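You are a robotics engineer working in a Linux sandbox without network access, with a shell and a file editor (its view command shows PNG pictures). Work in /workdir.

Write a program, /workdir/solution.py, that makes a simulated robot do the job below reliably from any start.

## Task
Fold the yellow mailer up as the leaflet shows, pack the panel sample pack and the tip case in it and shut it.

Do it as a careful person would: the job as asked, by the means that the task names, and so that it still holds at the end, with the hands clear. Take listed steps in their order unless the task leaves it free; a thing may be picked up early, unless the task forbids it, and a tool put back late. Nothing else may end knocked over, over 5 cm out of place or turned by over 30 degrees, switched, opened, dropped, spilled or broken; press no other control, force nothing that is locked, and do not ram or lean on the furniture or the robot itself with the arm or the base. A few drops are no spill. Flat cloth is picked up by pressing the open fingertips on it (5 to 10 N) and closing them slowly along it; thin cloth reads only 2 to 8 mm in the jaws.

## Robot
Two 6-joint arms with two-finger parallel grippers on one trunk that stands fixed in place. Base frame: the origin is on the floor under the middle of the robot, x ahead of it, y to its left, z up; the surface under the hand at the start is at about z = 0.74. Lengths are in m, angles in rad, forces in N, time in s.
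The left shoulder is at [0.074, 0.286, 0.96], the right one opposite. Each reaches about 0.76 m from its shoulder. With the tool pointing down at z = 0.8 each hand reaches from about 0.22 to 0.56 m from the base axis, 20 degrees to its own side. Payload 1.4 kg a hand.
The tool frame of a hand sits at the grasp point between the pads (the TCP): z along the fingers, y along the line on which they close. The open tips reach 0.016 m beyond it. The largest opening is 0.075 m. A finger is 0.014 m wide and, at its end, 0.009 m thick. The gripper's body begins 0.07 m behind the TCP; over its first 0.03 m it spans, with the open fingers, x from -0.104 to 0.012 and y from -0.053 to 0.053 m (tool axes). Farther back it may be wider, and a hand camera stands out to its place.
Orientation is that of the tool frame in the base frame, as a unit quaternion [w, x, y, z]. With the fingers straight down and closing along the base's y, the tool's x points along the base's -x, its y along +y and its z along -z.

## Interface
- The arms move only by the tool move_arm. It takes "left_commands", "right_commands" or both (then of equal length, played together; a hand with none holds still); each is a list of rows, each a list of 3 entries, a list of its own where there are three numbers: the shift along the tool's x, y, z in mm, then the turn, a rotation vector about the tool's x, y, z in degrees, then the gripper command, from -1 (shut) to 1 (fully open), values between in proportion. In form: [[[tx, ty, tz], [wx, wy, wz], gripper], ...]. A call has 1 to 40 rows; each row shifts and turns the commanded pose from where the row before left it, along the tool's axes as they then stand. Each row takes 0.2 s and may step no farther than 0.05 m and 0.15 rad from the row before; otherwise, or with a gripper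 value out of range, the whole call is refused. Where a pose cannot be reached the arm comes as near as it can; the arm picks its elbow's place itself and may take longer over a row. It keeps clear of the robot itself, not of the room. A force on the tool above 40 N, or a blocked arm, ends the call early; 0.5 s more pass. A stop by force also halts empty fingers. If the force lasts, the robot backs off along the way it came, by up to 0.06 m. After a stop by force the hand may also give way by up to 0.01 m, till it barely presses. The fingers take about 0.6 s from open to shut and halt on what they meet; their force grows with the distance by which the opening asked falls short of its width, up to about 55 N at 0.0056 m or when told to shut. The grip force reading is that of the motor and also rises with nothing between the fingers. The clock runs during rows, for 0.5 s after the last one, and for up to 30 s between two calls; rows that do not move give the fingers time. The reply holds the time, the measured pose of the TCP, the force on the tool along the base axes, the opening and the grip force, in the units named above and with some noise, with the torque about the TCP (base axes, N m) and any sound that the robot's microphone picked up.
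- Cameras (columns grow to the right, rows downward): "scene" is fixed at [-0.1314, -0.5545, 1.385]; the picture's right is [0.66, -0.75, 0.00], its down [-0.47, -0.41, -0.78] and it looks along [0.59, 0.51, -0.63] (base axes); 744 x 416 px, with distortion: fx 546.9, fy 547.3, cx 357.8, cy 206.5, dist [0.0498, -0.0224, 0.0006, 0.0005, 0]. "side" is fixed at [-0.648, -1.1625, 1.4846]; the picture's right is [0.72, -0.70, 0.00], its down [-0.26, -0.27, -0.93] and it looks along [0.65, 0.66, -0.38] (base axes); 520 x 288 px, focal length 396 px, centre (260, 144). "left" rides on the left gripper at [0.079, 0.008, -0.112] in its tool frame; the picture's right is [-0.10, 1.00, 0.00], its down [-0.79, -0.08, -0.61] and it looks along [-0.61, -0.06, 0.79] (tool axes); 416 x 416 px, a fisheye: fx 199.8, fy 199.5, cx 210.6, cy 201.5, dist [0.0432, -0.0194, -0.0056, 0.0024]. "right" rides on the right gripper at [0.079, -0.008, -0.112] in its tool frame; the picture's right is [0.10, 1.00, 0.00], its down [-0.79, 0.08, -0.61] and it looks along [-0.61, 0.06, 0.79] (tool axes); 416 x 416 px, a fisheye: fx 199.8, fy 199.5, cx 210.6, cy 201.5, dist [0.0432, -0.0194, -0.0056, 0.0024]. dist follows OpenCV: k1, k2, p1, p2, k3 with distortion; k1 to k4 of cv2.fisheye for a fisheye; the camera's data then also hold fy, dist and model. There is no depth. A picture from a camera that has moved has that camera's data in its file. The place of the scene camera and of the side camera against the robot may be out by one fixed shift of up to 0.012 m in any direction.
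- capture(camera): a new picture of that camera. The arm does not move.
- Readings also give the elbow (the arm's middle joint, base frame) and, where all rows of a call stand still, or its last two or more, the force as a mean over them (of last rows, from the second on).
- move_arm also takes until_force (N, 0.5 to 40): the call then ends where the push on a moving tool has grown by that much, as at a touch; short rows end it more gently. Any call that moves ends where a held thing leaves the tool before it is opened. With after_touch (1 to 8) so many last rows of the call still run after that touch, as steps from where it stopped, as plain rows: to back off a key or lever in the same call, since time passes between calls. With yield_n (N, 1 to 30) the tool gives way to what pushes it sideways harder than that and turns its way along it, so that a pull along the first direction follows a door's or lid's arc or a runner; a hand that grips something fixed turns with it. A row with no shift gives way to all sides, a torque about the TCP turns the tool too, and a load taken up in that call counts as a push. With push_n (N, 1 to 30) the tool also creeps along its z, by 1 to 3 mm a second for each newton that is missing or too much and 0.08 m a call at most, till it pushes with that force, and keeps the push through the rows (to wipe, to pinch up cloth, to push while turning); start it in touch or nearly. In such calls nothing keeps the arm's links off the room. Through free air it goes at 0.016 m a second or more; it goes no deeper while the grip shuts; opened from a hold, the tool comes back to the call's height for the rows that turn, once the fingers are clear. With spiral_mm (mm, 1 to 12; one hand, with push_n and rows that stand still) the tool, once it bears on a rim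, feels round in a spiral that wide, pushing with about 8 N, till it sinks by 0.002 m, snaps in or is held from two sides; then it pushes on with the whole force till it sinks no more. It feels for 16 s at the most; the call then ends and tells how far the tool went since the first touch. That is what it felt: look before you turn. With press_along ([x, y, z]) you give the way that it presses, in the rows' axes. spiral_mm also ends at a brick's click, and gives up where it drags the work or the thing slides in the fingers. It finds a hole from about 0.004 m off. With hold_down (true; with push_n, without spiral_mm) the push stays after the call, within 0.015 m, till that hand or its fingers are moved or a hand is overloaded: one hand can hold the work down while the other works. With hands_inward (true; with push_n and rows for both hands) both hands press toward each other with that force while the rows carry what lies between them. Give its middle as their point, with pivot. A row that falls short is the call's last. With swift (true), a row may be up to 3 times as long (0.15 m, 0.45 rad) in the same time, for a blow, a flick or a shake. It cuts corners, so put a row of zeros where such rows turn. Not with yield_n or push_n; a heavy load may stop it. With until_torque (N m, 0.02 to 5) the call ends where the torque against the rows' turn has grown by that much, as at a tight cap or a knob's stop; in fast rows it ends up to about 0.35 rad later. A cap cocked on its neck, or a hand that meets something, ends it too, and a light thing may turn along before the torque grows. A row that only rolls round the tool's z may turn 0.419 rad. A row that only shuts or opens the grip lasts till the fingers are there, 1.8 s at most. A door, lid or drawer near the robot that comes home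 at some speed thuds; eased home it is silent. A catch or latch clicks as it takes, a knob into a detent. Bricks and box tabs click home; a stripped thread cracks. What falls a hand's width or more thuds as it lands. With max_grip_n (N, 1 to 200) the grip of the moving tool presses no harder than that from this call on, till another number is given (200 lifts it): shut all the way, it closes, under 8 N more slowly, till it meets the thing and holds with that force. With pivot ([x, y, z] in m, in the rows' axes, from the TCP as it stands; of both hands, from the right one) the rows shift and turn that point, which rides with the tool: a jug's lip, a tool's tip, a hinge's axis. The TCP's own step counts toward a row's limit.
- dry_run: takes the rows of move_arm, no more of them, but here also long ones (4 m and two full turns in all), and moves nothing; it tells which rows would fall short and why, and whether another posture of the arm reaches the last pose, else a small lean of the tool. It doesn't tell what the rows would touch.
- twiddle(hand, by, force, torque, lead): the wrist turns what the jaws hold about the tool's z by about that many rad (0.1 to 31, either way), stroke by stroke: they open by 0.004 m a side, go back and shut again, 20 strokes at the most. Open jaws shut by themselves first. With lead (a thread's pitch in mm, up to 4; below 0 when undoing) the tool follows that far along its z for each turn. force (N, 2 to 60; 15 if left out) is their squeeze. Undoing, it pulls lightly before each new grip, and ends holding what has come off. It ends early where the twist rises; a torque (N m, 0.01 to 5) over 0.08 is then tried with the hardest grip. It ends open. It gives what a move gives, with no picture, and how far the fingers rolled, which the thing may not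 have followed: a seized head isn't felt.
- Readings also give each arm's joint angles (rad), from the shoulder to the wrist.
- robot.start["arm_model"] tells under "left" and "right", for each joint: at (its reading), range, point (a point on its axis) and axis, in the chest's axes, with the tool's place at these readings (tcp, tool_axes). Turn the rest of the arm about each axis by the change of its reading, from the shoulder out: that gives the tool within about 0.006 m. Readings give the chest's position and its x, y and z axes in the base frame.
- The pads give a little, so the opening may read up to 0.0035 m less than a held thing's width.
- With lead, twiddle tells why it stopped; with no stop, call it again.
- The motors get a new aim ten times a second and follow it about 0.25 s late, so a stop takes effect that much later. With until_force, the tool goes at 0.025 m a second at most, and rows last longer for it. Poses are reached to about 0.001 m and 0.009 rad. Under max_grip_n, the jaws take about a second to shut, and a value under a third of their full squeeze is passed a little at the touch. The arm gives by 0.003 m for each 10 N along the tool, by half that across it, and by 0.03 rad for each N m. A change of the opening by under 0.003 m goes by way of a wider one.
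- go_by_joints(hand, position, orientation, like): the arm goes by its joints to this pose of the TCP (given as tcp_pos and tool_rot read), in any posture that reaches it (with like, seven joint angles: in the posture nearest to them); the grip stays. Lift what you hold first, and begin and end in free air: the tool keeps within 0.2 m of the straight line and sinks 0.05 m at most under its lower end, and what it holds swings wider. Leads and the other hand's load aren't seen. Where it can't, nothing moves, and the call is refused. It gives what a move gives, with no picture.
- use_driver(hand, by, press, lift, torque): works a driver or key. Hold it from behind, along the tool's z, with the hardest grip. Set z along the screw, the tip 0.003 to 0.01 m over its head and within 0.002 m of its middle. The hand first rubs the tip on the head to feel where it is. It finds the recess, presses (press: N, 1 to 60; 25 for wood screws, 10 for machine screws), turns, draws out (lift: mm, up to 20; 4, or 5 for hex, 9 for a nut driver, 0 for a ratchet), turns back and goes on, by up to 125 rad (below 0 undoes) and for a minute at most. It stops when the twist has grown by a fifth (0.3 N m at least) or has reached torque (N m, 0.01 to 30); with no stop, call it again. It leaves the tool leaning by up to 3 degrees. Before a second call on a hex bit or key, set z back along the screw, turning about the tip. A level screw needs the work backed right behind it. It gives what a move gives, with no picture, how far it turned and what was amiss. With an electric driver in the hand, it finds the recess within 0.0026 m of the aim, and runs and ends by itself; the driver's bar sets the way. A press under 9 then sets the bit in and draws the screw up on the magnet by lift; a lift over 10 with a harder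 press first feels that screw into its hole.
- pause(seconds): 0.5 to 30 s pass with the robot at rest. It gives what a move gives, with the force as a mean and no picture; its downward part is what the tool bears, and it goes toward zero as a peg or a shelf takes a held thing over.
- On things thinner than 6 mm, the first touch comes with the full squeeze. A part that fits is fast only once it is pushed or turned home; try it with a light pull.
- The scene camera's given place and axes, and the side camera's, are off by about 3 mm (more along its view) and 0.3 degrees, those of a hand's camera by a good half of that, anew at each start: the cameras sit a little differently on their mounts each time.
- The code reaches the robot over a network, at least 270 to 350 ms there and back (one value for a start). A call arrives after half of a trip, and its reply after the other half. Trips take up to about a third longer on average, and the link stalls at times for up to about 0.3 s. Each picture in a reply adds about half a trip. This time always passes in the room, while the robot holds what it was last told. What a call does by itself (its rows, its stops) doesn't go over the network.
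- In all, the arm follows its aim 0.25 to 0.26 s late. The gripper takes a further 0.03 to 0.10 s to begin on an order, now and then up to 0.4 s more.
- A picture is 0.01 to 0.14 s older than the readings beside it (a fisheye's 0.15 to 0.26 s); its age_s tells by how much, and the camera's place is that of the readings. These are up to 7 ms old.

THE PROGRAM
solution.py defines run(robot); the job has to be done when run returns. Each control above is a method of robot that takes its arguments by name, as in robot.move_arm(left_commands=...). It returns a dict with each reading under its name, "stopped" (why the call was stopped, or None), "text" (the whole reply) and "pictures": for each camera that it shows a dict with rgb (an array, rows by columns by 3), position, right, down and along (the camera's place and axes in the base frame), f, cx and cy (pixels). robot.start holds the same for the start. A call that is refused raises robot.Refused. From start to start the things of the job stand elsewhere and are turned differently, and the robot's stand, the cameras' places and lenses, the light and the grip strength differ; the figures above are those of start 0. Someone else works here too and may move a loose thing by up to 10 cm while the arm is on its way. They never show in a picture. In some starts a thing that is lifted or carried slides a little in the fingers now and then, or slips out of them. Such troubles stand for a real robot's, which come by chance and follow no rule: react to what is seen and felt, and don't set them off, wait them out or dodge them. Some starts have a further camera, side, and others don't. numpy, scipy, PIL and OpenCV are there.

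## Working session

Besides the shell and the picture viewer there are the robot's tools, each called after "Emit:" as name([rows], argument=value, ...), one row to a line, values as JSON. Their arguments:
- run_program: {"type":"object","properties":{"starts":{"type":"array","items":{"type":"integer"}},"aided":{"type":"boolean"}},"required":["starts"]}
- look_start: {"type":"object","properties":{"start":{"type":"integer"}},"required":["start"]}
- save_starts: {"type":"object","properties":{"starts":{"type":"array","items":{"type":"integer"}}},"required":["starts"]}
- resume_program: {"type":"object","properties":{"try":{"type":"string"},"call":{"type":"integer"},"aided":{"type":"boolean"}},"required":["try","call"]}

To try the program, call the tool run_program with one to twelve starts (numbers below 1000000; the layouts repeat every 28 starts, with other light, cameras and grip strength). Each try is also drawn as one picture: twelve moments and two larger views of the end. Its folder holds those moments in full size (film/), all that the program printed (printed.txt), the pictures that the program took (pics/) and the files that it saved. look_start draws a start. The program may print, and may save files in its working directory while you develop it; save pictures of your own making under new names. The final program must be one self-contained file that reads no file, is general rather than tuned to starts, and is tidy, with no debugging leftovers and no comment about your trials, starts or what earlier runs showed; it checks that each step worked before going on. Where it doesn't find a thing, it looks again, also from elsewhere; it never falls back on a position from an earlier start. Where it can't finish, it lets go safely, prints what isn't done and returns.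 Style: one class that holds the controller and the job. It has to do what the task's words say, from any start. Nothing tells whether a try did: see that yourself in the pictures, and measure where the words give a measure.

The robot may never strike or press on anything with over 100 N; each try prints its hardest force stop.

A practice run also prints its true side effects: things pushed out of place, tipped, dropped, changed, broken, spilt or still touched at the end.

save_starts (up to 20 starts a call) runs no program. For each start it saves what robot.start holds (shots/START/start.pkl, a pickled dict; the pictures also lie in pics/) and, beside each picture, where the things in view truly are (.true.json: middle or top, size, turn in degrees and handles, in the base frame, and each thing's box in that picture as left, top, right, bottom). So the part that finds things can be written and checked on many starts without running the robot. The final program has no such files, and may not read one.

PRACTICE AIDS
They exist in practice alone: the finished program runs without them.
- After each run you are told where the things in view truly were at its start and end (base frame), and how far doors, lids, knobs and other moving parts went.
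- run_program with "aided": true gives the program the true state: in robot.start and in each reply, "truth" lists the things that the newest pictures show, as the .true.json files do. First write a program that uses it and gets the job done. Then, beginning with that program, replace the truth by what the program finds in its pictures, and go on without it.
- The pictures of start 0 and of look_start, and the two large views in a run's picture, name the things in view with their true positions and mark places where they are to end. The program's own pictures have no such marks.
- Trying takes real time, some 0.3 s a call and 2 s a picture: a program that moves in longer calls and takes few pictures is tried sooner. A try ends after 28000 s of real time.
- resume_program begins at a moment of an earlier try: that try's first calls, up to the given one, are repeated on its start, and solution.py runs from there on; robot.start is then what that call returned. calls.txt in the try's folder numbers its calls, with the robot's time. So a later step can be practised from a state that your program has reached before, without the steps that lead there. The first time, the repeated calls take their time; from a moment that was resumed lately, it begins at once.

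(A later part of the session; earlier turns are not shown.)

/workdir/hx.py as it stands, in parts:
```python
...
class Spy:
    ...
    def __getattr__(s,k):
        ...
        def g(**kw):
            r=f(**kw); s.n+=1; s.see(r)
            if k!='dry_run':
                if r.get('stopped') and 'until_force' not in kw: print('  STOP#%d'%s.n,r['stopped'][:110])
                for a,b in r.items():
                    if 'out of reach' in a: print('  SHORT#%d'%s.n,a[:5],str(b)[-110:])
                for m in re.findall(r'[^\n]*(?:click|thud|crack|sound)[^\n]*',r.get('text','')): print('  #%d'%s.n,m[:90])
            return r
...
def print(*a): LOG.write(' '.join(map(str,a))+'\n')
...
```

```bash
cd /workdir && cat src/f_zfold.py
```

```text
    # ------------------------------------------------------------------ folding

    def touching(self, name, angles, flat, facing, lean, gap=0.0):
        """Pose of a hand whose shut fingers touch a panel's outer face, with their tip over a point of the flat blank."""
        panel = self.posed(angles)[INDEX[name]]
        pose = tool(apply(panel, (*flat, 0)), facing, lean)
        up, wide, thick = lattice(np.linspace(0, 1, 43), np.linspace(0, 1, 7), (-1, 1)).reshape(-1, 3).T
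        fingers = np.c_[-7 - 78 * up + (14 + 83 * up) * wide, thick * (9 + 14 * up), TIP - 84 * up]
        points = apply(inverse(panel) @ pose, fingers)
        family = [INDEX[other] for other in PANELS if self.hangs_on(other, name)]
        pose[:3, 3] -= panel[:3, 2] * (gap + points[np.isin(self.panel_at(points), family), 2].max())
        return self.box() @ pose

    def hangs_on(self, name, ancestor):
        return name is not None and (name == ancestor or self.hangs_on(PANELS[name][0], ancestor))

    def levers(self, boxes):
        """The ways to lever the front wall up (hand, place along it, facing, roll), and how good each is for each box pose."""
        ways = [(side, x, facing, roll) for side in HAND for x in (-62, -35, 35, 62) for facing in (0, 180) for roll in (30, 42)]
        eases = [np.min([self.ease(side, boxes @ tool((x, y, z), facing, (0, lean)))
                         for y, z, lean in ((-83, 50, 0), (-83, 2, -2), (-65, 22, roll))], 0) for side, x, facing, roll in ways]
        return ways, np.array([np.minimum(ease, 14) + roll / 3 - abs(x) / 15 - 10 * np.maximum(3 - ease, 0)
                               for ease, (_, x, _, roll) in zip(eases, ways)])

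    def raise_front(self):
        """Get the front wall off the table, far enough to take hold of it."""
        ways, merits = self.levers(self.box())
        if merits.max() > 8:
            return self.lever_front(*ways[merits.argmax()])
        worth = lambda boxes: self.levers(boxes)[1].max(0) + 2 * np.minimum(self.room(apply(boxes, self.footprint())).min(1), 10)
        rim = np.flatnonzero(self.edge_cut & (self.panel_at(self.edge_point + 25 * self.edge_normal) < 0))[::2]
        side = self.nudge(self.box(), self.edge_point[rim], self.edge_normal[rim], (0, 55, CARD / 2), 120, worth)
        self.watch(side, shift=30, yaw=10)

    def lever_front(self, side, x, facing, roll):
        """Pin the floor with one finger, catch the front wall's edge with the other and roll the hand."""
        out, up = 58.4 * polar(self.angle("front"))
        opening, outer = out + (1 if up < 4 else 5), 1 if facing == 0 else -1
        pose = lambda gap, z: self.at((x, -54 - out - gap, z), facing, (0, -2), outer * opening / 2)
        self.park(-side)
        self.approach(side, pose(4, 50 + up), opening)
        near = pose(opening - out + .6, 8)
        self.move(side, near)
        self.settle(side, near)
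        self.touch_down(side, 24 if up < 4 else 16)
        self.note("down", side, outer * opening / 2)
        self.stay(side, 7, 0, push_n=24 if up < 4 else 18, max_grip_n=6)
        self.note("shut", side, outer * opening / 2)
        held, rolled = self.width(side), 0
        pivot = frame(place=(0, -outer * (held / 2 + 9), TIP))
        while rolled < roll and self.width(side) > max(held - 12, 15):
            rows = [(self.command[side] @ pivot @ frame(turn((np.radians(-outer * k * roll / 15), 0, 0))) @ inverse(pivot), 0) for k in range(1, 6)]
            self.play(side, rows, push_n=18, max_grip_n=12, press_along=self.downward(side))
            self.note("roll", side, outer * held / 2)
            rolled += roll / 3
        start, width, lift = self.command[side], self.width(side), -np.array(self.downward(side))
        self.play(side, [(start @ frame(place=lift * (8 + 6 * k)), min(75, width + 4 * k)) for k in range(6)], max_grip_n=200)
        self.rise(side, 75)
        self.watch(side, {"front": (.55 * (self.angle("front") + rolled) - 2, 10)})

    def crease_back(self, side=1):
        """One hand pins the back wall while the other, which holds the front wall, shuts the blank like a book."""
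        def swung(angle, lean, radius):
            out, up = radius * polar(angle)
            return self.box() @ frame(turn((-np.radians(lean), 0, 0)), (0, 54 - out, up)) @ frame(place=(0, 54, 0)) @ hold

        def swing(start, end, **options):
            goals = [swung(*goal) for goal in np.linspace(start, end, int(np.abs(np.subtract(end, start)).max() / 8) + 2)[1:]]
            self.move(side, *goals, step=8, **options)
            self.note("swing%d" % end[0], side)

        def reached():
            """Where the floor's front crease has got to: how far behind the back one, and how high."""
            return apply(inverse(self.box()) @ self.true_pose(side) @ inverse(hold), (0, -54, 0))[1:] - (54, 0)

        self.bring("book", side, side)
        self.take(side, "front")
        self.pin(-side, (60, 100), (38, 14), 18)
        self.rebase(side)
        hold, pressing = inverse(self.box()) @ self.true_pose(side), lambda: dict(push_n=9, press_along=self.downward(side))
        swing((0, 0, 108), (106, 12, 106))
        led = 106
        while reached()[0] < 8 and led < 125:
            swing((led, 12, 106), (led + 6, 12, 106))
            led += 6
        self.push(side, 3, 7, hold_down=True)
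        self.rebase(-side)
        self.move(-side, self.true_pose(-side) @ frame(place=(0, 0, -30)), self.at((-side * 150, 125, 130), 90 + 90 * side, (-side * 30, 5)))
        del self.holding[-side]
        self.park(-side)
        self.note("left", side)
        swing((led, 12, 106), (128, 12, 106), **pressing())
        self.rebase(side)
        for led in (134, 140, 144, 148, 152, 156):
            if reached()[1] > 64:
                swing((led - 1, 12, 108), (led, 12, 108))
        self.wait(6)
        self.move(side, swung(120, 6, 118))
        self.rebase(side)
        swing((120, 6, 118), (92, -32, 112))
        self.push(side, 5, 8)
        swing((92, -32, 108), (55, -22, 108), **pressing())
        self.rebase(side)
        swing((55, -22, 108), (30, -10, 108))
        swing((30, -10, 108), (6, 0, 108))
        self.expect("back", 68, 8)
        self.expect("front", 82, 6)
        self.placed(side, hold)
        self.bring("front", side, side)
        self.let_go(side)

    def crease_front(self, side=1):
        """Bend the front wall far over, so that it springs back no farther than upright."""
        against = lambda angle, y=-99, gap=0: self.touching("front", {"front": angle}, (side * 55, y), 90 - 90 * side, (side * 30, 0), gap)
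        self.bring("front", side)
        self.park(side)
        self.pin(-side, (62, 22), (30, -8), 25)
        self.approach(side, raised(against(self.angle("front"), -112, 8), 60), 0)
        start = self.angle("front")
        self.move(side, against(start, -112, 8))
        self.move(side, against(start + 10, -108), *[against(angle, np.interp(angle, (55, 90), (-108, -99)))
                                                     for angle in (70, 90, 110, 125, 140, 155, 170) if angle > start + 15], step=6)
        self.push(side, 8, 6)
        self.note("over", side)
        self.wait(10)
        self.rebase(side)
        self.move(side, against(120), against(90), against(60, -108, 5), raised(against(60, -108, 5), 60))
        self.watch(side, {"front": (85, 8), "front ear+": (-12, 6), "front ear-": (-12, 6)})
        self.let_go(-side)

    def fold_ear(self, side, wall):
        """While the other hand holds the front wall, bend an ear so far in that it springs back to a right angle."""
        if self.holding.get(-side, ("",))[0] != "upright front" or self.fitness("ears", side, self.state[BOX][None])[0] < 0:
            self.bring("ears", side, -side)
        self.take(-side, "upright front")
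        if wall == "front":
            return self.push_ear(side, wall, 158, 0, ((45, 110, 150), (-12, 0, 14)), 4)
        if self.angle("back ear" + END[side]) < 30:
            self.push_ear(side, wall, 75, -90, ((45, 75), (-15, -22)), .5)
        self.push_ear(side, wall, 158, 0, ((45, 100), (-20, -20)), 4)

    def push_ear(self, side, wall, most, facing, leans, dwell):
        """With shut fingertips, push an ear round to an angle and come away again."""
        ear, start = wall + " ear" + END[side], self.angle(wall)

        def against(angle, gap=0):
            leaning, height = start, 20
            if wall == "back":
                leaning, height = np.interp(angle, (0, 25, 60, 100), (start, 84, 84, start + 2)), np.interp(angle, (45, 90), (28, 18))
            flat = (side * 123, (54 + height) * (1 if wall == "back" else -1))
            return self.touching(ear, {ear: angle, wall: start if gap > 6 else leaning}, flat, 90 + side * (facing - 90),
                                 (side * 43, np.interp(angle, *leans)), gap)

        beside = lambda angle: frame(place=self.box()[:3, 0] * side * 40) @ against(angle, 10)
        self.approach(side, raised(beside(self.angle(ear)), 70), 0)
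        first, rest = self.angle(ear), .58 * most - 2
        self.move(side, beside(first), against(first, 8))
        self.move(side, *[against(angle) for angle in np.arange(most, first + 5, -15)[::-1]], step=6)
        self.note(ear, side)
        self.wait(dwell)
        self.move(side, *[against(angle, 3) for angle in np.arange(most - 20, rest, -20)], against(rest, 7), step=8)
        self.move(side, frame(place=self.box()[:3, 0] * side * 25) @ against(rest, 7))
        self.rise(side, 110)
        self.watch(side, {ear: (rest, 10), wall: (start, 5)})

    def rolled(self, side):
        return self.angle("outer" + END[side]) > 70 and self.angle("top" + END[side]) + self.angle("inner" + END[side]) > 165

    def roll_side(self, side):
        """Raise a side flap, bend it over the ears and pinch it together."""
        def jaws(x, z, lean, opening, finger=-1):
            """The end of the inner (-1) or outer (1) finger's pad at that place."""
            return self.at((side * x, -8, z + 3), -90, (side * lean, -33), -finger * side * opening / 2), opening

        def under(angle, deep, gap=0.0):
            """The shut fingers' inner flank under the flap's edge."""
            x, z = (88.2, 0) + 122.8 * polar(angle) - deep * polar(50) + (9 + deep / 6) * polar(-40)
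            return jaws(x + gap, z + 2, 40, 0)

        self.bring("roll", side, -side)
        self.park(side)
        self.take(-side, "wall" if -side in self.locked else "ear")
        if self.rolled(side):
            return self.seat_side(side)
        self.clicks = 0
        start = max(self.angle("outer" + END[side]), 20)
        if start > 55 or self.angle("top" + END[side]) + self.angle("inner" + END[side]) > 40:
            self.approach(side, raised(jaws(150, 86, 38, 44)[0], 30), 44)
            self.press_down(-side, 6)
            self.move(side, jaws(150, 86, 38, 44))
        else:
            self.approach(side, raised(under(start, 30, 30)[0], 80), 0)
            self.rebase(-side)
            hold, edge = raised(self.true_pose(-side), 6), self.box() @ frame(place=(-side * 88.2, 0, 0))
            self.move(-side, hold, edge @ frame(turn((0, np.radians(-side * 11 * (self.angle("outer" + END[side]) < 18)), 0))) @ inverse(edge) @ hold)
            self.move(side, under(start, 30, 30), under(start, 30))
            self.note("under", side)
            self.move(-side, hold)
            self.press_down(-side, 6)
            self.note("back down", -side)
            self.move(side, *[under(*goal) for goal in ((30, 27), (40, 24), (48, 22), (57, 20)) if goal[0] > start], jaws(139, 85, 40, 0), step=6)
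            self.note("raised", side)
        self.move(side, jaws(121, 86, 40, 20 + self.opening[side] / 2), jaws(104, 84, 36, 48), jaws(92, 82, 32, 60), step=6)
        self.note("upright", side, side * self.width(side) / 2)
        self.move(side, jaws(76, 79, 35, 58), jaws(64, 73, 35, 48), jaws(90, 50, 35, 34, 1), step=4)
        self.move(side, jaws(89, 44, 20, 42, 1), step=4)
        self.note("over", side, -side * self.width(side) / 2)
        self.move(side, jaws(89, 36, 6, 38, 1), step=4)
        self.move(side, jaws(89, 22, 0, 34, 1), jaws(89, 14, 0, 32, 1), step=3)
        self.note("wrapped", side, -side * self.width(side) / 2)
        self.rebase(side)
        self.move(side, jaws(89.5, 13, 0, 20, 1), jaws(89.5, 13, 0, 10, 1), step=1.5, max_grip_n=200)
        self.stay(side, 5, 0)
        self.note("pinched", side)
        self.move(side, jaws(89.5, 5, 0, 0, 1), step=1.5, opening=0)
        self.move(side, jaws(89.5, 8, 0, 14, 1), step=1.5)
        self.stay(side, 3)
        self.move(side, jaws(89.5, 13, 0, 28, 1), step=1.5)
        self.rise(side, 85)
        self.watch(side, {"outer" + END[side]: (90, 3), "top" + END[side]: (78, 8), "inner" + END[side]: (102, 8)}, 5)
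        if self.rolled(side):
            self.seat_side(side)

    def seat_side(self, side):
        """Press a rolled side wall down till its tabs click into the slots; if they don't, ease them over and press again."""
        astride = lambda z, opening, x=83.5: (self.at((side * x, -8, z), -90, (0, -33)), opening)
        self.approach(side, astride(90, 0)[0], 0)
        for force in (0, 4, 8, 15):
            if force:
                self.move(side, astride(85, 26), astride(22, 26))
                self.settle(side, astride(22, 26)[0])
                self.move(side, astride(22, 16), astride(21, 0), astride(12, 0), step=1, max_grip_n=force)
                self.note("eased", side)
                self.move(side, astride(12, 14), astride(14, 22), astride(85, 26), step=8, max_grip_n=200)
                self.rebase(side)
            self.move(side, astride(85, 0), astride(71, 0))
            self.settle(side, astride(71, 0)[0])
            self.touch_down(side, 18)
            self.note("seated", side)
            self.rise(side, 85)
            if self.clicks:
                self.locked.add(side)
                break
            self.watch(side, {"top" + END[side]: (74, 8), "inner" + END[side]: (104, 8)})
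        self.watch(side, {"top" + END[side]: (88, 3), "inner" + END[side]: (92, 3)} if side in self.locked else {})

    def fold_wing(self, side):
        """Push a wing round with one finger of the open hand, then pinch it against the lid."""
        lean = 66 if self.angle("tuck") > 30 else 55

        def front_pad(out, inward, opening=48):
            return self.at_lid(side, out, 44, inward - opening / 2, lean), opening

        self.bring("wing", side, -side)
        self.take(-side, "wall")
        self.let_go(side)
        self.approach(side, front_pad(150, -25)[0] @ frame(place=(0, 0, -30)), 48)
        self.move(side, front_pad(150, -25), front_pad(112, -22))
        self.move(side, front_pad(112, 26), front_pad(98, 36), front_pad(77, 35), step=6)
        self.note("wing90", side)
        self.move(side, front_pad(64, 28), front_pad(54, 21), step=6)
        self.move(side, front_pad(54, 10, 14), front_pad(54, 5, 4), step=3)
        self.wait(1)
        self.note("pinched", side)
        self.move(side, front_pad(54, 12, 20), step=3)
        self.rebase(side)
        self.move(side, front_pad(57, 24, 42), front_pad(65, 34, 52), front_pad(85, 38, 56), front_pad(130, 38, 56), step=6)
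        self.watch(side, {"wing" + END[side]: (96, 8), "lid": (self.angle("lid"), 4)})

    def fold_tuck(self, side=1, most=112):
        """While the other hand holds the lid, bend the tuck flap forward."""
        against = lambda angle, reach, gap=0: self.touching("tuck", {"tuck": angle}, (side * 20, reach), -90, (side * 15, -35), gap)
        beside = lambda pose: frame(place=self.box()[:3, 0] * side * 100) @ pose
        self.bring("tuck", side)
        self.take(-side, "lid")
        self.let_go(side)
        self.approach(side, beside(against(0, 238, 10)), 0)
        self.move(side, beside(against(0, 238, 10)), against(0, 238, 10))
        self.lead[side] = np.zeros(3)
        self.follow(side, [against(35, 245), against(65, 254)], holder=-side)
        self.follow(side, [against(90, 256), against(most, 256)], 4, holder=-side)
        self.wait(1)
        self.note("tuck", side)
        rest = .56 * most - 2
        self.move(side, *[against(angle, 256, 3) for angle in np.arange(most - 20, rest, -20)], against(rest - 10, 256, 10), step=8)
        self.move(side, beside(against(rest - 10, 256, 10)))
        self.watch(side, {"tuck": (rest, 8)})
        self.let_go(-side)

    def lid_slope(self):
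        return 180 - self.angle("back") - self.angle("lid")

    def lid_jaws(self, side, place, pitch, opening):
        """Jaws across the lid's front edge, with the rear finger at a place."""
        tilted = frame(turn((np.radians(pitch), 0, 0)), place)
        return self.box() @ tilted @ tool((0, -opening / 2, 3), 90 - 90 * side, (side * 25, 0)), opening

    def shut_lid(self, side=1):
        """Astride the lid's front edge, one finger swings the lid down while the other keeps the tuck pushed in."""
        def spots(slope, tuck, ahead, behind):
            back = np.interp(slope, (88, 95), (87.5, 85))
            frames = self.posed({"back": back, "lid": 180 - back - slope, "tuck": tuck})
            return apply(frames[INDEX["tuck"]], (0, 217.6 + ahead, 0)), apply(frames[INDEX["lid"]], (0, 217.6 - behind, 0))

        def vee(slope, tuck, ahead, behind):
            front, rear = spots(slope, tuck, ahead, behind)
            return self.lid_jaws(side, rear, np.degrees(np.arctan2(rear[2] - front[2], rear[1] - front[1])), np.linalg.norm(front - rear))

        on_lid = lambda slope, opening: self.lid_jaws(side, spots(slope, 90, 0, 30)[1], 2, opening)
        over = lambda height: self.lid_jaws(side, spots(self.lid_slope(), 90, 0, 0)[1] + (0, 5, height), 0, 36)
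        self.bring("shut", side)
        self.park(-side)
        self.let_go(side)
        self.approach(side, frame(place=self.box()[:3, 0] * side * 110) @ over(40)[0], 36)
        self.move(side, over(35), over(20))
        self.settle(side, over(20)[0], 1.5)
        self.move(side, over(-5), vee(88, 100, 30, 9), vee(75, 106, 30, 13), step=4)
        self.note("e75", side)
        self.move(side, vee(60, 110, 30, 18), vee(48, 112, 30, 22), step=4)
        self.note("e48", side)
        self.lead[side] = np.zeros(3)
        self.follow(side, [vee(36, 116, 30, 24)], 2, most=12)
        self.note("e36", side)
        self.follow(side, [vee(25, 114, 30, 24)], 3, most=12)
        self.note("e25", side)
        self.move(side, vee(16, 102, 16, 30), step=3)
        self.note("e16", side)
        self.move(side, on_lid(12, 48), on_lid(10, 62), on_lid(3, 62), step=4)
        self.touch_down(side, 14)
        self.note("pressed", side)
        self.rise(side, 130)
        self.watch(side, {"back": (84, 2), "lid": (85, 10), "tuck": (95, 10)}, 6, 4)
```

```bash
cd /workdir && grep -rh "short by" runs/08*/ --include=*.txt | head -5; ls runs/082_start0; grep -rh "SHORT" runs/08*/log.txt | head -3; head -c 1500 runs/082_start0/calls.txt
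```

```text
  SHORT#438 right row 3 (row 3: joint 4 at its end (1 is at the shoulder); short by 0.019 m and 0.122 rad)
  SHORT#410 right row 4 (row 4: the arm would meet the robot's body; short by 0.006 m and 0.0 rad)
  SHORT#174 right row 1 (row 1: the arm can't take that pose from this posture; short by 0.0 m and 0.052 rad)
  SHORT#531 left  row 10 (row 10: the arm would meet the other arm; short by 0.025 m and 0.052 rad)
  SHORT#574 left  row 2 (row 2: joint 4 at its end (1 is at the shoulder); short by 0.005 m and 0.035 rad)
calls.txt
film
film.png
log.txt
marks.pkl
pics
printed.txt
shots.pkl
solution.py
  SHORT#438 right row 3 (row 3: joint 4 at its end (1 is at the shoulder); short by 0.019 m and 0.122 rad)
  SHORT#410 right row 4 (row 4: the arm would meet the robot's body; short by 0.006 m and 0.0 rad)
  SHORT#174 right row 1 (row 1: the arm can't take that pose from this posture; short by 0.0 m and 0.052 rad)
1 2.0 s move_arm
2 4.5 s move_arm
3 4.8 s capture
4 8.2 s move_arm
5 8.4 s capture
6 10.9 s move_arm
7 11.2 s capture
8 14.2 s move_arm
9 16.1 s move_arm
10 16.3 s capture
11 18.8 s move_arm
12 19.1 s capture
13 22.3 s move_arm
14 22.6 s capture
15 38.2 s move_arm
16 41.6 s move_arm
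17 41.9 s capture
18 45.7 s move_arm
19 46.0 s capture
20 51.9 s move_arm
21 52.2 s capture
22 55.2 s move_arm
23 55.5 s capture
24 59.1 s move_arm
25 59.4 s capture
26 63.4 s move_arm
27 63.7 s capture
28 66.9 s move_arm
29 67.2 s capture
30 70.2 s move_arm
31 72.8 s move_arm
32 75.8 s move_arm
33 76.1 s capture
34 79.9 s move_arm
35 80.2 s capture
36 86.7 s move_arm
37 87.0 s capture
38 89.3 s move_arm
39 89.5 s capture
40 93.3 s move_arm
41 93.6 s capture
42 97.3 s move_arm
43 97.6 s capture
44 100.8 s move_arm
45 101.1 s capture
46 103.8 s move_arm
47 107.7 s capture
48 121.3 s move_arm
49 126.0 s move_arm
50 126.2 s capture
51 129.8 s move_arm
52 130.8 s move_arm
53 131.9 s move_arm
54 135.1 s move_arm
55 135.4 s capture
56 137.3 s move_arm
57 143.7 s move_arm
58 145.1 s move_arm
59 146.1 s move_arm
60 147.9 s move_arm
61 149.6 s move_arm
62 151.3 s move_arm
63 151.5 s capture
64 154.3 s move_arm
65 156.1 s move_arm
66 156.4 s capture
67 164.0 s move_arm
68 164.3 s capture
69 167.0 s move_arm
70 168.0 s move_arm
71 171.4 s move_arm
72 171.7 s capture
73 173.8 s move_arm
74 179.3 s move_arm
75 180.9 s move_arm
76 181.9 s move_arm
77 183.5 s move_arm
78 183.8 s capture
79 185.8 s move_arm
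80 18
```

```bash
cd /workdir && python3 - <<'E'
s=open('hx.py').read()
s=s.replace("print('  SHORT#%d'%s.n,a[:5],str(b)[-110:])","print('  SHORT#%d'%s.n,a[:5],'short by' in r['text'],str(b)[-110:])")
open('hx.py','w').write(s)
E
cat src/e_plan.py src/g_pack.py
```

```text
    # ------------------------------------------------------------------ the table and what is on it

    def bare_table(self, shot):
        """Pixels of the even surface that surrounds the flat blank."""
        shade = np.log(cv2.GaussianBlur(shot["rgb"], (0, 0), 1.0) + 8)
        ring = (self.edge_point + 20 * self.edge_normal)[self.edge_cut]
        seeds = self.project(shot, apply(inverse(self.camera(shot)) @ self.box(), ring[self.panel_at(ring) < 0]))
        seeds = seeds[~self.lookup(shot["hidden"] | shot["card"], seeds)]
        if len(seeds) < 30:
            return np.zeros(shot["card"].shape, bool)
        self.table_colour.setdefault(shot["side"], np.median(self.lookup(shot["rgb"], seeds), 0))
        shade -= np.median(self.lookup(shade, seeds), 0)
        bright = shade.mean(2)
        slope = np.hypot(cv2.Sobel(bright, -1, 1, 0), cv2.Sobel(bright, -1, 0, 1)) / 8
        even = (np.abs(bright) < .4) & (np.abs(shade - bright[..., None]).max(2) < .05) & (slope < .022) & ~shot["hidden"]
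        labels = ndimage.label(ndimage.binary_opening(even, np.ones((3, 3))))[0]
        votes = np.bincount(self.lookup(labels * (np.abs(bright) < .15), seeds), minlength=labels.max() + 1)
        votes[0] = 0
        return ndimage.binary_dilation(votes[labels] > .12 * votes.max(), iterations=2)

    def map_table(self, shots):
        """Find the table's extent, the walls around it and the clutter on it."""
        cells = lattice(*(np.arange(size) for size in MAP_SIZE), 0)[:, :, 0].swapaxes(0, 1) * MAP_STEP
        cells += (*MAP_CORNER, self.state[BOX][2])
        bare, looks = np.zeros((2, *cells.shape[:2]))
        for shot in shots:
            camera = self.camera(shot)
            steep = camera[2, 3] - cells[..., 2] > .42 * np.linalg.norm(cells - camera[:3, 3], axis=-1)
            pixels = self.project(shot, apply(inverse(camera), cells))
            bare += self.lookup(self.bare_table(shot), pixels) & steep
            looks += ~self.lookup(shot["hidden"], pixels) & steep
        free = bare > .3 * looks
        own = ndimage.binary_dilation(self.panel_at(apply(inverse(self.box()), cells)) >= 0, iterations=3)
        own |= self.item_room(cells) < 22
        labels = ndimage.label(ndimage.binary_opening(free | own, iterations=2))[0]
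        free &= labels == np.bincount(labels[own]).argmax()
        hull = cv2.convexHull(cv2.findNonZero(ndimage.binary_opening(free, iterations=2).astype("u1")))
        table = cv2.fillConvexPoly(np.zeros(free.shape, "u1"), hull, 1) > 0
        corners = cv2.approxPolyDP(hull, 3, True)[:, 0] * MAP_STEP + MAP_CORNER
        self.walls = []
        for a, b in zip(corners, np.roll(corners, -1, 0)):
            normal = np.array([b[1] - a[1], a[0] - b[0]]) / np.linalg.norm(b - a)
            normal *= np.sign(normal @ (a - corners.mean(0)))
            if np.linalg.norm(b - a) > 150 and all(normal @ (a - arm["points"][0, :2]) > 60 for arm in self.arms.values()):
                self.walls.append((normal, normal @ a))
        signed = lambda mask: (ndimage.distance_transform_edt(mask) - ndimage.distance_transform_edt(~mask)) * MAP_STEP
        blocked = ndimage.binary_erosion(table, iterations=3) & ~free & ~own
        self.support, self.clutter = signed(table), signed(~ndimage.binary_opening(blocked, np.ones((2, 2))))

    def mapped(self, layer, points):
        return self.lookup(layer, (points[..., :2] - MAP_CORNER) / MAP_STEP)

    def room(self, points):
        """Free space round points: to the walls, and to clutter, which is taken to be the higher the larger it is."""
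        gap = self.mapped(self.clutter, points)
        gap = np.maximum(gap, points[..., 2] - self.state[BOX][2] - 50 + 2 * np.minimum(gap, 0))
        for normal, offset in self.walls:
            gap = np.minimum(gap, offset - points[..., :2] @ normal)
        return gap

    def item_room(self, points, skip=None):
        gap = np.full(points.shape[:-1], 300.0)
        for name, pose in self.items.items():
            if name != skip and name not in self.packed:
                beyond = np.abs(apply(inverse(pose), points)) - np.array(ITEMS[name]) * (.5, .5, 1)
                gap = np.minimum(gap, np.linalg.norm(np.maximum(beyond, 0), axis=-1) + np.minimum(beyond[..., :2].max(-1), 0))
        return gap

    def ease(self, side, poses):
        """How far (about mm) each pose is from the arm's limits, the robot's own body and the room."""
        angles, elbow, wrist = self.linkage(side, poses)
        joints, (low, high) = self.postures(side, poses), self.arms[side]["range"].T
        limits = np.degrees(np.minimum(np.minimum(joints - low, high - joints).min(-1) - .05, (angles[..., 2] - .3) / 2))
        parts = self.hand_parts(side, 50)
        points = np.vstack([parts[1][4:], parts[3][4:]] + [(part + part[np.arange(8) ^ 4]) / 2 for part in parts[4:]] + parts[4:])
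        points = apply(poses, np.unique(points, axis=0))
        body = np.maximum(points[..., 0] - 175, points[..., 2] - 857).min(-1)
        foot = np.linalg.norm(points[..., :2] - self.arms[side]["points"][0, :2], axis=-1)
        body = np.minimum(body, np.maximum(foot - 70, points[..., 2] - 1080).min(-1))
        table = points[..., 2].min(-1) - self.state[BOX][2] - 8
        room = np.minimum(self.room(points).min(-1) - 12, np.minimum(self.room(wrist), self.room(elbow)) - 70)
        return np.minimum.reduce([2 * limits, body, 3 * table, room])

    def footprint(self, every=4):
        frames = self.panel_frames(self.state)
        return np.vstack([self.folded(frames, self.edge_owner[::every], self.edge_point[::every]),
                          self.folded(frames, self.face_owner[::every], self.face_point[::every])])

    def hand_room(self, side, poses, opening, *skip):
        """Least distance from a hand at each of the poses to the card, the items and the other hand."""
        parts = self.hand_parts(-side, self.opening[-side])
        cloud = [apply(self.true_pose(-side), np.vstack(parts + [part.mean(0) for part in parts]))]
        if "mailer" in skip:
            cloud[0] += 1e3
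        else:
            cloud.append(apply(self.box(), self.footprint(1)))
        block = lattice(np.linspace(-.5, .5, 7), (-.5, 0, .5), (.3, 1)).reshape(-1, 3)
        held = self.holding.get(side, (None,))[0]
        cloud += [apply(pose, block * ITEMS[name]) for name, pose in self.items.items() if name not in (*skip, held)]
        x, y, z = np.moveaxis((np.vstack(cloud) - poses[..., None, :3, 3]) @ poses[..., :3, :3], -1, 0)
        up = np.clip((TIP - z) / 84, 0, 1)
        gaps = [np.maximum.reduce([low - x, x - high, np.abs(y) - half, back - z, z - ahead]) for low, high, half, back, ahead in (
            (-7 - 78 * up, 7 + 5 * up, opening / 2 + 9 + 14 * up, -68, TIP), (-104, 12, 53, -100, -68),
            (-76, -12, 32, -215, -100), (-20, 96, 22, -138, -105), *[(-56, 56, 24, -15, 35)] * (held in ITEMS))]
        return np.minimum(np.minimum.reduce(gaps).min(-1), self.arm_room(side, poses))

    def arm_room(self, side, poses):
        """Least distance from an arm at each of the poses to the other arm, both taken as rows of balls."""
        def balls(side, poses):
            _, elbow, wrist = self.linkage(side, poses)
            knuckle = wrist - 60 * poses[..., :3, 2]
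            hand = apply(poses, [(-44, 0, -150), (-75, 0, -90), (-20, 0, -90), (70, 0, -120)])
            return np.concatenate([np.linspace(elbow, knuckle, 5, axis=-2), wrist[..., None, :], hand], -2)

        between = balls(side, poses)[..., None, :] - balls(-side, self.true_pose(-side))
        return np.linalg.norm(between, axis=-1).min((-1, -2)) - 95

    def fitness(self, step, side, places, avoid=None):
        """How much room a step has with the box at each of the places (x, y, z, yaw), and what that costs."""
        boxes = planar(*places.T)
        keys = [(side * hand, tool((side * x, y, z), 90 + side * (facing - 90), (side * lean[0], lean[1])))
                for hand, (x, y, z), facing, lean in STEPS[step]]
        points = [self.footprint()] + [apply(pose, (0, 0, TIP)) for _, pose in keys]
        points = apply(boxes, np.vstack(points + [lattice((-214, 214), (110, 165), 20).reshape(-1, 3)] * (step == "book")))
        floor = apply(boxes, lattice((-75, 75), (-40, 85 if step == "book" else 45), 0).reshape(-1, 3))
        room = np.minimum.reduce([self.ease(hand, boxes @ pose) for hand, pose in keys]
                                 + [self.room(points).min(1) - 6, self.mapped(self.support, floor).min(1) + 8])
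        if avoid is not None:
            room = np.minimum(room, cKDTree(avoid).query(points, distance_upper_bound=90)[0].min(1).clip(0, 90) / 2 - 20)
        return room, 3 * np.maximum(22 - room, 0) + 25 * np.maximum(6 - room, 0) + 4 * np.maximum(20 - self.item_room(points).min(1), 0)

    def route(self, side, hold, judge):
        """The cheapest way to slide the box, held by one hand, to a place that `judge` likes: cost, room there, places."""
        start = self.state[BOX]
        axes = [np.arange(start[0] % 15 + 210, 520, 15), np.arange(start[1] % 20 - 440, 160, 20), start[3] % 10 + np.arange(-270, 90, 10)]
        places = lattice(axes[0], axes[1], start[2], axes[2])[:, :, 0]
        node = np.unravel_index(np.linalg.norm(np.concatenate([places[..., :2] - start[:2], wrap(places[..., 3:] - start[3])], -1), axis=-1).argmin(), places.shape[:3])
        boxes = planar(*np.moveaxis(places, -1, 0))
        ease = self.ease(side, boxes @ hold)
        open_ = ease >= min(2, ease[node])
        points = apply(boxes[open_], self.footprint())
        toll = np.full(ease.shape, np.inf)
        toll[open_] = (2 + np.maximum(8 - ease[open_], 0) + 1.5 * np.maximum(14 - self.room(points).min(1), 0)
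                       + .3 * np.maximum(12 - self.item_room(points).min(1), 0) + .1 * np.maximum(120 - points[..., 0].min(1), 0))
        away = np.abs(places[..., 3] + 90)
        room, end = np.full(ease.shape, -100.0), 3000 + 10 * away
        room[open_ & (away < 66)], end[open_ & (away < 66)] = judge(places[open_ & (away < 66)])
        total = end = np.where(open_, end, np.inf)
        for _ in range(50):
            total = np.minimum(end, ndimage.minimum_filter(total + toll, 3, mode=("nearest", "nearest", "wrap")))
        way, cost = [], total[node]
        while total[node] < end[node] and len(way) < 50:
            around = (node + lattice(*[(0, -1, 1)] * 3).reshape(-1, 3)) % ease.shape
            around = around[np.abs(around - node)[:, :2].max(1) < 2]
            node = tuple(around[(total + toll)[tuple(around.T)].argmin()])
            way.append(places[node])
        return cost, room[node], way

    # ------------------------------------------------------------------ finding things

    def item_colours(self, shot, name, shaded):
        """Pixels in the colour of an item's case, and how much each pixel looks like its white label (-1 to 1)."""
        red, green, blue = (shot["rgb"] / self.table_colour[shot["side"]]).transpose(2, 0, 1)
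        reddish = (red > 1.4 * green + .05) & (green - blue < .3 * (red - blue))
        case = reddish if name == "tip case" else (np.maximum(red, green) < .75) & ~reddish
        return case & ~shot["hidden"], np.clip((blue - (.62 if shaded else 1.15)) / .35, -1, 1) * ~shot["hidden"]

    def find_item(self, shot, name, near=None):
        """Pose of an item that lies on the table (near a pose, if given) and a score of up to 1; or None."""
        case, white = self.item_colours(shot, name, near is not None and self.inside(near, name))
        fine = [cv2.resize(image.astype("f4"), None, fx=4, fy=4) for image in (2 * case - 1, white)]
        camera, table, size = self.camera(shot), self.state[BOX][2], np.array(ITEMS[name])
        along = np.linspace(-.8, .8, 7)
        rim = np.vstack([lattice(along, (-1, 1), 0).reshape(-1, 3), lattice((-1, 1), along[::2], 0).reshape(-1, 3)])
        outward, border = np.trunc(rim), (rim * (.425, .35, 0) + UP) * size

        def score(places):
            poses = inverse(camera) @ planar(*places.T)
            sample = lambda image, points: self.lookup(image, 4 * self.project(shot, apply(poses, points)) + 1.5)
            crisp = sum(sample(fine[1], border - gap * outward) - sample(fine[1], border + gap * outward) for gap in (1.5, 3.5))
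            flanks = (rim + UP) * size / 2
            facing = (apply(poses, flanks) * (apply(poses, flanks + outward) - apply(poses, flanks))).sum(-1) < 0
            coloured = (sample(fine[0], flanks) * facing).sum(1) / np.maximum(facing.sum(1), 1)
            return .8 * crisp.mean(1) / 4 + .2 * coloured

        cells = lattice(np.arange(150, 900, 7), np.arange(-600, 600, 7), table).reshape(-1, 3)
        cells = cells[(self.mapped(self.support, cells) > -20) & (camera[2, 3] - table > .35 * np.linalg.norm(cells - camera[:3, 3], axis=1))]
        if near is not None:
            cells = cells[np.linalg.norm(cells - near[:3, 3], axis=1) < 150]
        likely = ndimage.binary_dilation(case, iterations=30) & (cv2.blur(white, (3, 3)) > 0)
        cells = cells[self.lookup(likely, self.project(shot, apply(inverse(camera), cells + UP * size[2])))]
        if len(cells) == 0:
            return None
        places = (np.c_[cells, 0 * cells[:, 0]][:, None] + lattice(0, 0, 0, np.arange(0, 180, 12)).reshape(-1, 4)).reshape(-1, 4)
        place, best = self.refine(score, places, np.array([7.0, 7, 0, 12]))
        return (planar(*place), best) if best > .5 else None

    @staticmethod
    def viewpoints():
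        return [(side, tool((x, y - 250 * (side > 0), 985), facing, 5 * polar(facing))) for side in HAND
                for x, y, facing in ((310, 70, 130), (335, 10, 205), (380, -60, 165))[::-side]]

    def survey(self):
        """Look over the table from high up, find the blank, and map what is around it."""
        shots = []
        for side, pose in self.viewpoints():
            self.park(-side)
            self.travel(side, pose, 75)
            shots.append(self.snap(side))
        self.state[BOX] = 400, -50, TABLE_GUESS, 0
        found = [self.search(shot, 340, 180) for shot in shots]
        order = np.argsort([-score for _, score in found])
        if found[order[0]][1] < .3:
            raise Mishap("the mailer is not in sight")
        self.state = found[order[0]][0]
        for index in order:
            self.fit(shots[index], self.search(shots[index], 75, 10)[0])
        self.map_table(shots)
        return shots

    def note_items(self, shots):
        for name in set(ITEMS) - set(self.items) - self.packed:
            found = [sight for sight in (self.find_item(shot, name) for shot in shots) if sight]
            if found:
                self.items[name] = max(found, key=lambda sight: sight[1])[0]

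    def calibrate(self):
        """Look at the blank from many sides and heights, to learn how each arm truly stands."""
        shots = []
        for side in (1, -1):
            self.park(-side)
            shoulder = self.arms[side]["points"][0]
            for swing, lean, height, aside in ((0, (0, 0), 160, 0), (-80, (0, 0), 110, 0), (80, (0, 0), 110, 0), (70, (0, 25), 80, 40),
                                               (0, (25, 0), 80, 40), (-70, (0, -25), 80, -40), (-90, (35, 0), 70, 0)):
                middle = apply(self.box(), (0, 40, height))
                bearing = np.degrees(np.arctan2(*(shoulder - middle)[1::-1]))
                shifts = lattice(np.arange(-100, 201, 20), np.arange(-100, 101, 20), 0).reshape(-1, 3)
                poses = planar(*middle, bearing) @ planar(*shifts.T, 0) @ tool((0, aside, 0), swing, lean)
                eases = self.ease(side, poses)
                best = np.argmax(4 * np.minimum(eases, 25) - np.linalg.norm(shifts, axis=1))
                if eases[best] > 10:
                    self.travel(side, poses[best])
                    shots.append(self.snap(side))
                    self.fit(shots[-1], self.search(shots[-1], 25, 0)[0])
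            self.rise(side, 200)
        return shots

    # ------------------------------------------------------------------ the items

    @staticmethod
    def item_grips(name, plain):
        """Poses of a hand that takes an item, in the item's frame, and how awkward they are. Plain ones fit into the box."""
        reach = ITEMS[name][0] / 2 - 14
        ways = (lattice((0, 180), 0, (-6, 2, 10, 18), 0) if plain else
                lattice((0, 180), reach * np.array([0, -.4, .4, 1]), np.arange(-15, 46, 7.5), (-14, -7, 0, 7, 14))).reshape(-1, 4)
        return (np.array([planar(0, 0, 0, flip) @ tool((offset, 0, 7), 0, (lean, across)) for flip, offset, lean, across in ways]),
                np.abs(ways[:, 1:]) @ (.15, .08, .5))

    def best_grip(self, name, plain, *skip, hands=HAND):
        """The best way to take an item where it lies: room, hand and grip."""
        grips, awkward = self.item_grips(name, plain)
        poses, choices = self.items[name] @ grips, []
        for side in hands:
            room = np.minimum.reduce([self.ease(side, poses), self.ease(side, raised(poses, 50)) + 6,
                                      2 * self.hand_room(side, poses, ITEMS[name][1] + 20, name, *skip) + 2])
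            best = np.argmax(np.minimum(room, 22) - awkward - 20 * (room < 2))
            choices.append((min(room[best], 22) - awkward[best] - 20 * (room[best] < 2), side, room[best], grips[best]))
        _, side, room, grip = max(choices)
        return room, side, grip

    def spot_merit(self, name, poses, busy):
        """How well an item would lie at each pose: out of the way, on the table and easy to take."""
        outline = apply(poses, lattice((-.5, 0, .5), (-.5, .5), 0).reshape(-1, 3) * ITEMS[name])
        merit = np.minimum.reduce([self.mapped(busy, outline) - 15, self.mapped(self.support, outline) - 5,
                                   self.room(outline) - 8, self.item_room(outline, name) - 22]).min(-1)
        likely = merit > -60
        reach = [self.ease(side, poses[likely] @ grip) for side in HAND for grip in self.item_grips(name, True)[0]]
        merit[likely] = np.minimum(merit[likely], 2 * np.max(reach, 0) - 16)
        return merit

    def distances(self, points):
        """A map of the distance to the nearest of some points."""
        free = np.ones(MAP_SIZE[::-1], bool)
        cells = np.clip(np.rint((points.reshape(-1, 3)[:, :2] - MAP_CORNER) / MAP_STEP), 0, np.array(MAP_SIZE) - 1).astype(int)
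        free[cells[:, 1], cells[:, 0]] = False
        taken = ndimage.binary_closing(~free, iterations=4) | ~free
        return (ndimage.distance_transform_edt(~taken) - ndimage.distance_transform_edt(taken)) * MAP_STEP

    def work_area(self):
        """Points of the table that the blank will sweep while it is being folded."""
        items, state, self.items = self.items, self.state.copy(), {}
        routes = [self.route(side, grip_pose("front", end), lambda places: self.fitness("book", 1, places))
                  for side in HAND for end in HAND if self.ease(side, self.box() @ grip_pose("front", end)) > 3]
        places = [state[BOX], *min(routes, key=lambda route: route[0], default=(0, 0, []))[2]]
        points, place = [apply(planar(*place), self.footprint(1)) for place in places], places[-1]
        grid = lattice(np.arange(255, 480, 15), np.arange(-400, 140, 20), place[2], np.arange(-130, -49, 10)).reshape(-1, 4)
        for step, side in (("book", 1), ("ears", -1), ("ears", 1), ("roll", 1), ("roll", -1)):
            place = grid[np.argmin(self.fitness(step, side, grid)[1] + .15 * np.linalg.norm(wrap(grid - place) * (1, 1, 0, 2), axis=1))]
            flaps = lattice(np.arange(-235, 236, 15), np.arange(-70, 71, 14), 0).reshape(-1, 3)
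            points.append(apply(planar(*place), self.footprint(1) if step == "book" else flaps))
            self.state[FOLD + INDEX["back"]] = 62
        self.items, self.state = items, state
        return np.vstack(points)

    def find_items(self):
        """Look over the whole table for items whose place is not known."""
        for side, pose in self.viewpoints():
            if set(ITEMS) <= set(self.items) | self.packed:
                return
            self.park(-side)
            self.travel(side, pose, 75)
            self.note_items([self.snap(side)])
        if not set(ITEMS) <= set(self.items) | self.packed:
            raise Mishap("an item is not in sight")

    def sight_item(self, side, name):
        """Correct an item's place from a new picture. Gives how far it was off."""
        before = self.items.pop(name)
        found = self.find_item(self.snap(side), name, before)
        if not found:
            raise Mishap(f"the {name} is not where it was")
        self.items[name] = found[0] @ planar(0, 0, 0, 180 * (abs(wrap(heading(found[0]) - heading(before))) > 90))
        return self.apart(before, self.items[name])

    def pick(self, name, side, grip):
        self.park(-side)
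        self.let_go(side)
        self.travel(side, raised(self.items[name] @ grip @ frame(place=(0, 0, -50)), 20), min(ITEMS[name][1] + 26, 75))
        if self.sight_item(side, name) > 30:
            raise Mishap(f"the {name} has moved")
        goal = self.items[name] @ grip
        self.move(side, raised(goal, 25), goal)
        self.settle(side, goal, 1.5)
        self.stay(side, 7, 0, max_grip_n=30)
        self.holding[side] = name, goal
        self.note("picked", side)
        if self.holds(side):
            self.move(side, raised(goal, 45))
        if not self.holds(side):
            raise Mishap(f"the {HAND[side]} hand missed the {name}")

    def holds(self, side):
        return -7 < self.width(side) - ITEMS[self.holding[side][0]][1] < 5

    def set_down(self, side, goal, back, spread):
        """Lower the item in hand to a pose, open the jaws by `spread` and draw them back."""
        name = self.holding[side][0]
        self.move(side, goal @ frame(place=(0, 0, -20)), step=12)
        self.settle(side, goal @ frame(place=(0, 0, -20)), 1.5)
        self.move(side, goal, step=6)
        self.note("down", side)
        del self.holding[side]
        self.stay(side, 4, ITEMS[name][1] + spread, max_grip_n=200)
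        self.rebase(side)
        self.move(side, self.true_pose(side) @ frame(place=(0, 0, -back)), step=15)

    def stage(self, name, busy):
        """If an item is in the way or hard to take, put it somewhere better. Tells whether it was moved."""
        self.find_items()
        merit, plans = self.spot_merit(name, self.items[name][None], busy)[0] - 30 * (self.best_grip(name, True)[0] < 3), []
        if merit >= 0 or self.moves[name] > 1 and merit > -70:
            return False
        if self.best_grip(name, False)[0] < 3:
            self.rake(name)
            return True
        places = lattice(np.arange(200, 620, 15), np.arange(-480, 320, 15), self.state[BOX][2], np.arange(0, 360, 20)).reshape(-1, 4)
        spots = planar(*places[(self.mapped(busy, places) > -40) & (self.mapped(self.support, places) > 15)].T)
        merits = np.minimum(self.spot_merit(name, spots, busy), 25) - np.linalg.norm(spots[:, :3, 3] - self.items[name][:3, 3], axis=1) / 50
        for side in HAND:
            room, _, grip = self.best_grip(name, False, hands=[side])
            order = [index for index in np.argsort(-merits)[:3000] if merits[index] > merit + 12 and room >= 3]
            for index in np.array(order, int)[self.ease(side, spots[order] @ grip) > 6][:200]:
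                if self.hand_room(side, spots[index] @ grip, ITEMS[name][1] + 16, name) > 4:
                    plans.append((merits[index] + min(room, 10), side, grip, spots[index]))
                    break
        if plans:
            self.note("stage %s %.0f -> %.0f %s" % (name, merit, max(plans)[0], max(plans)[3][:2, 3]))
            _, side, grip, spot = max(plans)
            self.pick(name, side, grip)
            self.travel(side, raised(spot @ grip, 50))
            self.items[name] = spot
            self.moves[name] += 1
            self.set_down(side, raised(spot @ grip, 1), 60, 16)
            self.sight_item(side, name)
        return bool(plans)

    def rake(self, name):
        """Push an item that cannot be taken to where it can."""
        size, (grips, awkward) = np.array(ITEMS[name]), self.item_grips(name, False)
        rim = np.vstack([lattice(np.linspace(-.8, .8, 5), (-1, 1), 0).reshape(-1, 3), [(-1, 0, 0), (1, 0, 0)]])
        worth = lambda poses: np.max([np.minimum(self.ease(side, poses[:, None] @ grips), 25) - awkward for side in HAND], (0, 2))
        side = self.nudge(self.items[name], rim * size / 2, np.trunc(rim), (0, 0, 0), np.hypot(*size[:2]) / 3.5, worth, size[2])
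        self.sight_item(side, name)

    def clear_table(self):
        """Put the items where the folding will not disturb them."""
        self.find_items()
        busy = self.distances(self.work_area())
        for _ in range(2):
            if not any([self.stage(name, busy) for name in sorted(ITEMS, key=lambda name: self.items[name][0, 3])]):
                break
        self.cleared = True

    def inside(self, pose, name):
        """Whether an item at that pose lies on the box's floor, within its walls."""
        corners = apply(inverse(self.box()) @ pose, lattice((-.5, .5), (-.5, .5), 0).reshape(-1, 3) * ITEMS[name])
        return bool((np.abs(corners[:, :2]) < (86, 59)).all())

    def pack(self, name):
        self.find_items()
        if self.inside(self.items[name], name):
            return self.packed.add(name)
        room, side, grip = self.best_grip(name, True, "mailer")
        if room < 3:
            room, side, grip = self.best_grip(name, False, "mailer")
        pose = self.items[name] @ grip
        hand = apply(pose, np.vstack(self.hand_parts(side, 60)))
        self.bring("pack", side, avoid=np.vstack([hand, np.linspace(*self.linkage(side, pose)[1:], 6) - 30 * UP]))
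        for side in HAND:
            self.park(side)
        room, side, grip = self.best_grip(name, True)
        if room < 3 and self.stage(name, self.distances(apply(self.box(), self.footprint(1))) - 70):
            return
        tip, tilt = BERTHS[name]
        berths = frame(turn((np.radians(tilt), 0, 0)), tip) @ planar(0, 0, -7, (0, 180)) @ grip
        berth = berths[np.argmax(np.minimum(*[self.ease(side, self.box() @ berths @ frame(place=(0, 0, -back))) for back in (0, 90)]))]
        self.pick(name, side, grip)
        self.rise(side, 100)
        self.approach(side, self.box() @ berth @ frame(place=(0, 0, -92)), 0)
        if not self.holds(side):
            raise Mishap(f"the {name} has slipped out")
        self.items[name] = self.box() @ planar(tip[0], tip[1], CARD, 0)
        self.set_down(side, self.box() @ berth, 105, 8)
        self.stay(side, 3, 75)
        self.watch(side)
        self.sight_item(side, name)
        self.note("packed %s" % (inverse(self.box()) @ self.items[name])[:2, 3].round())
        if self.inside(self.items[name], name):
            self.packed.add(name)
```

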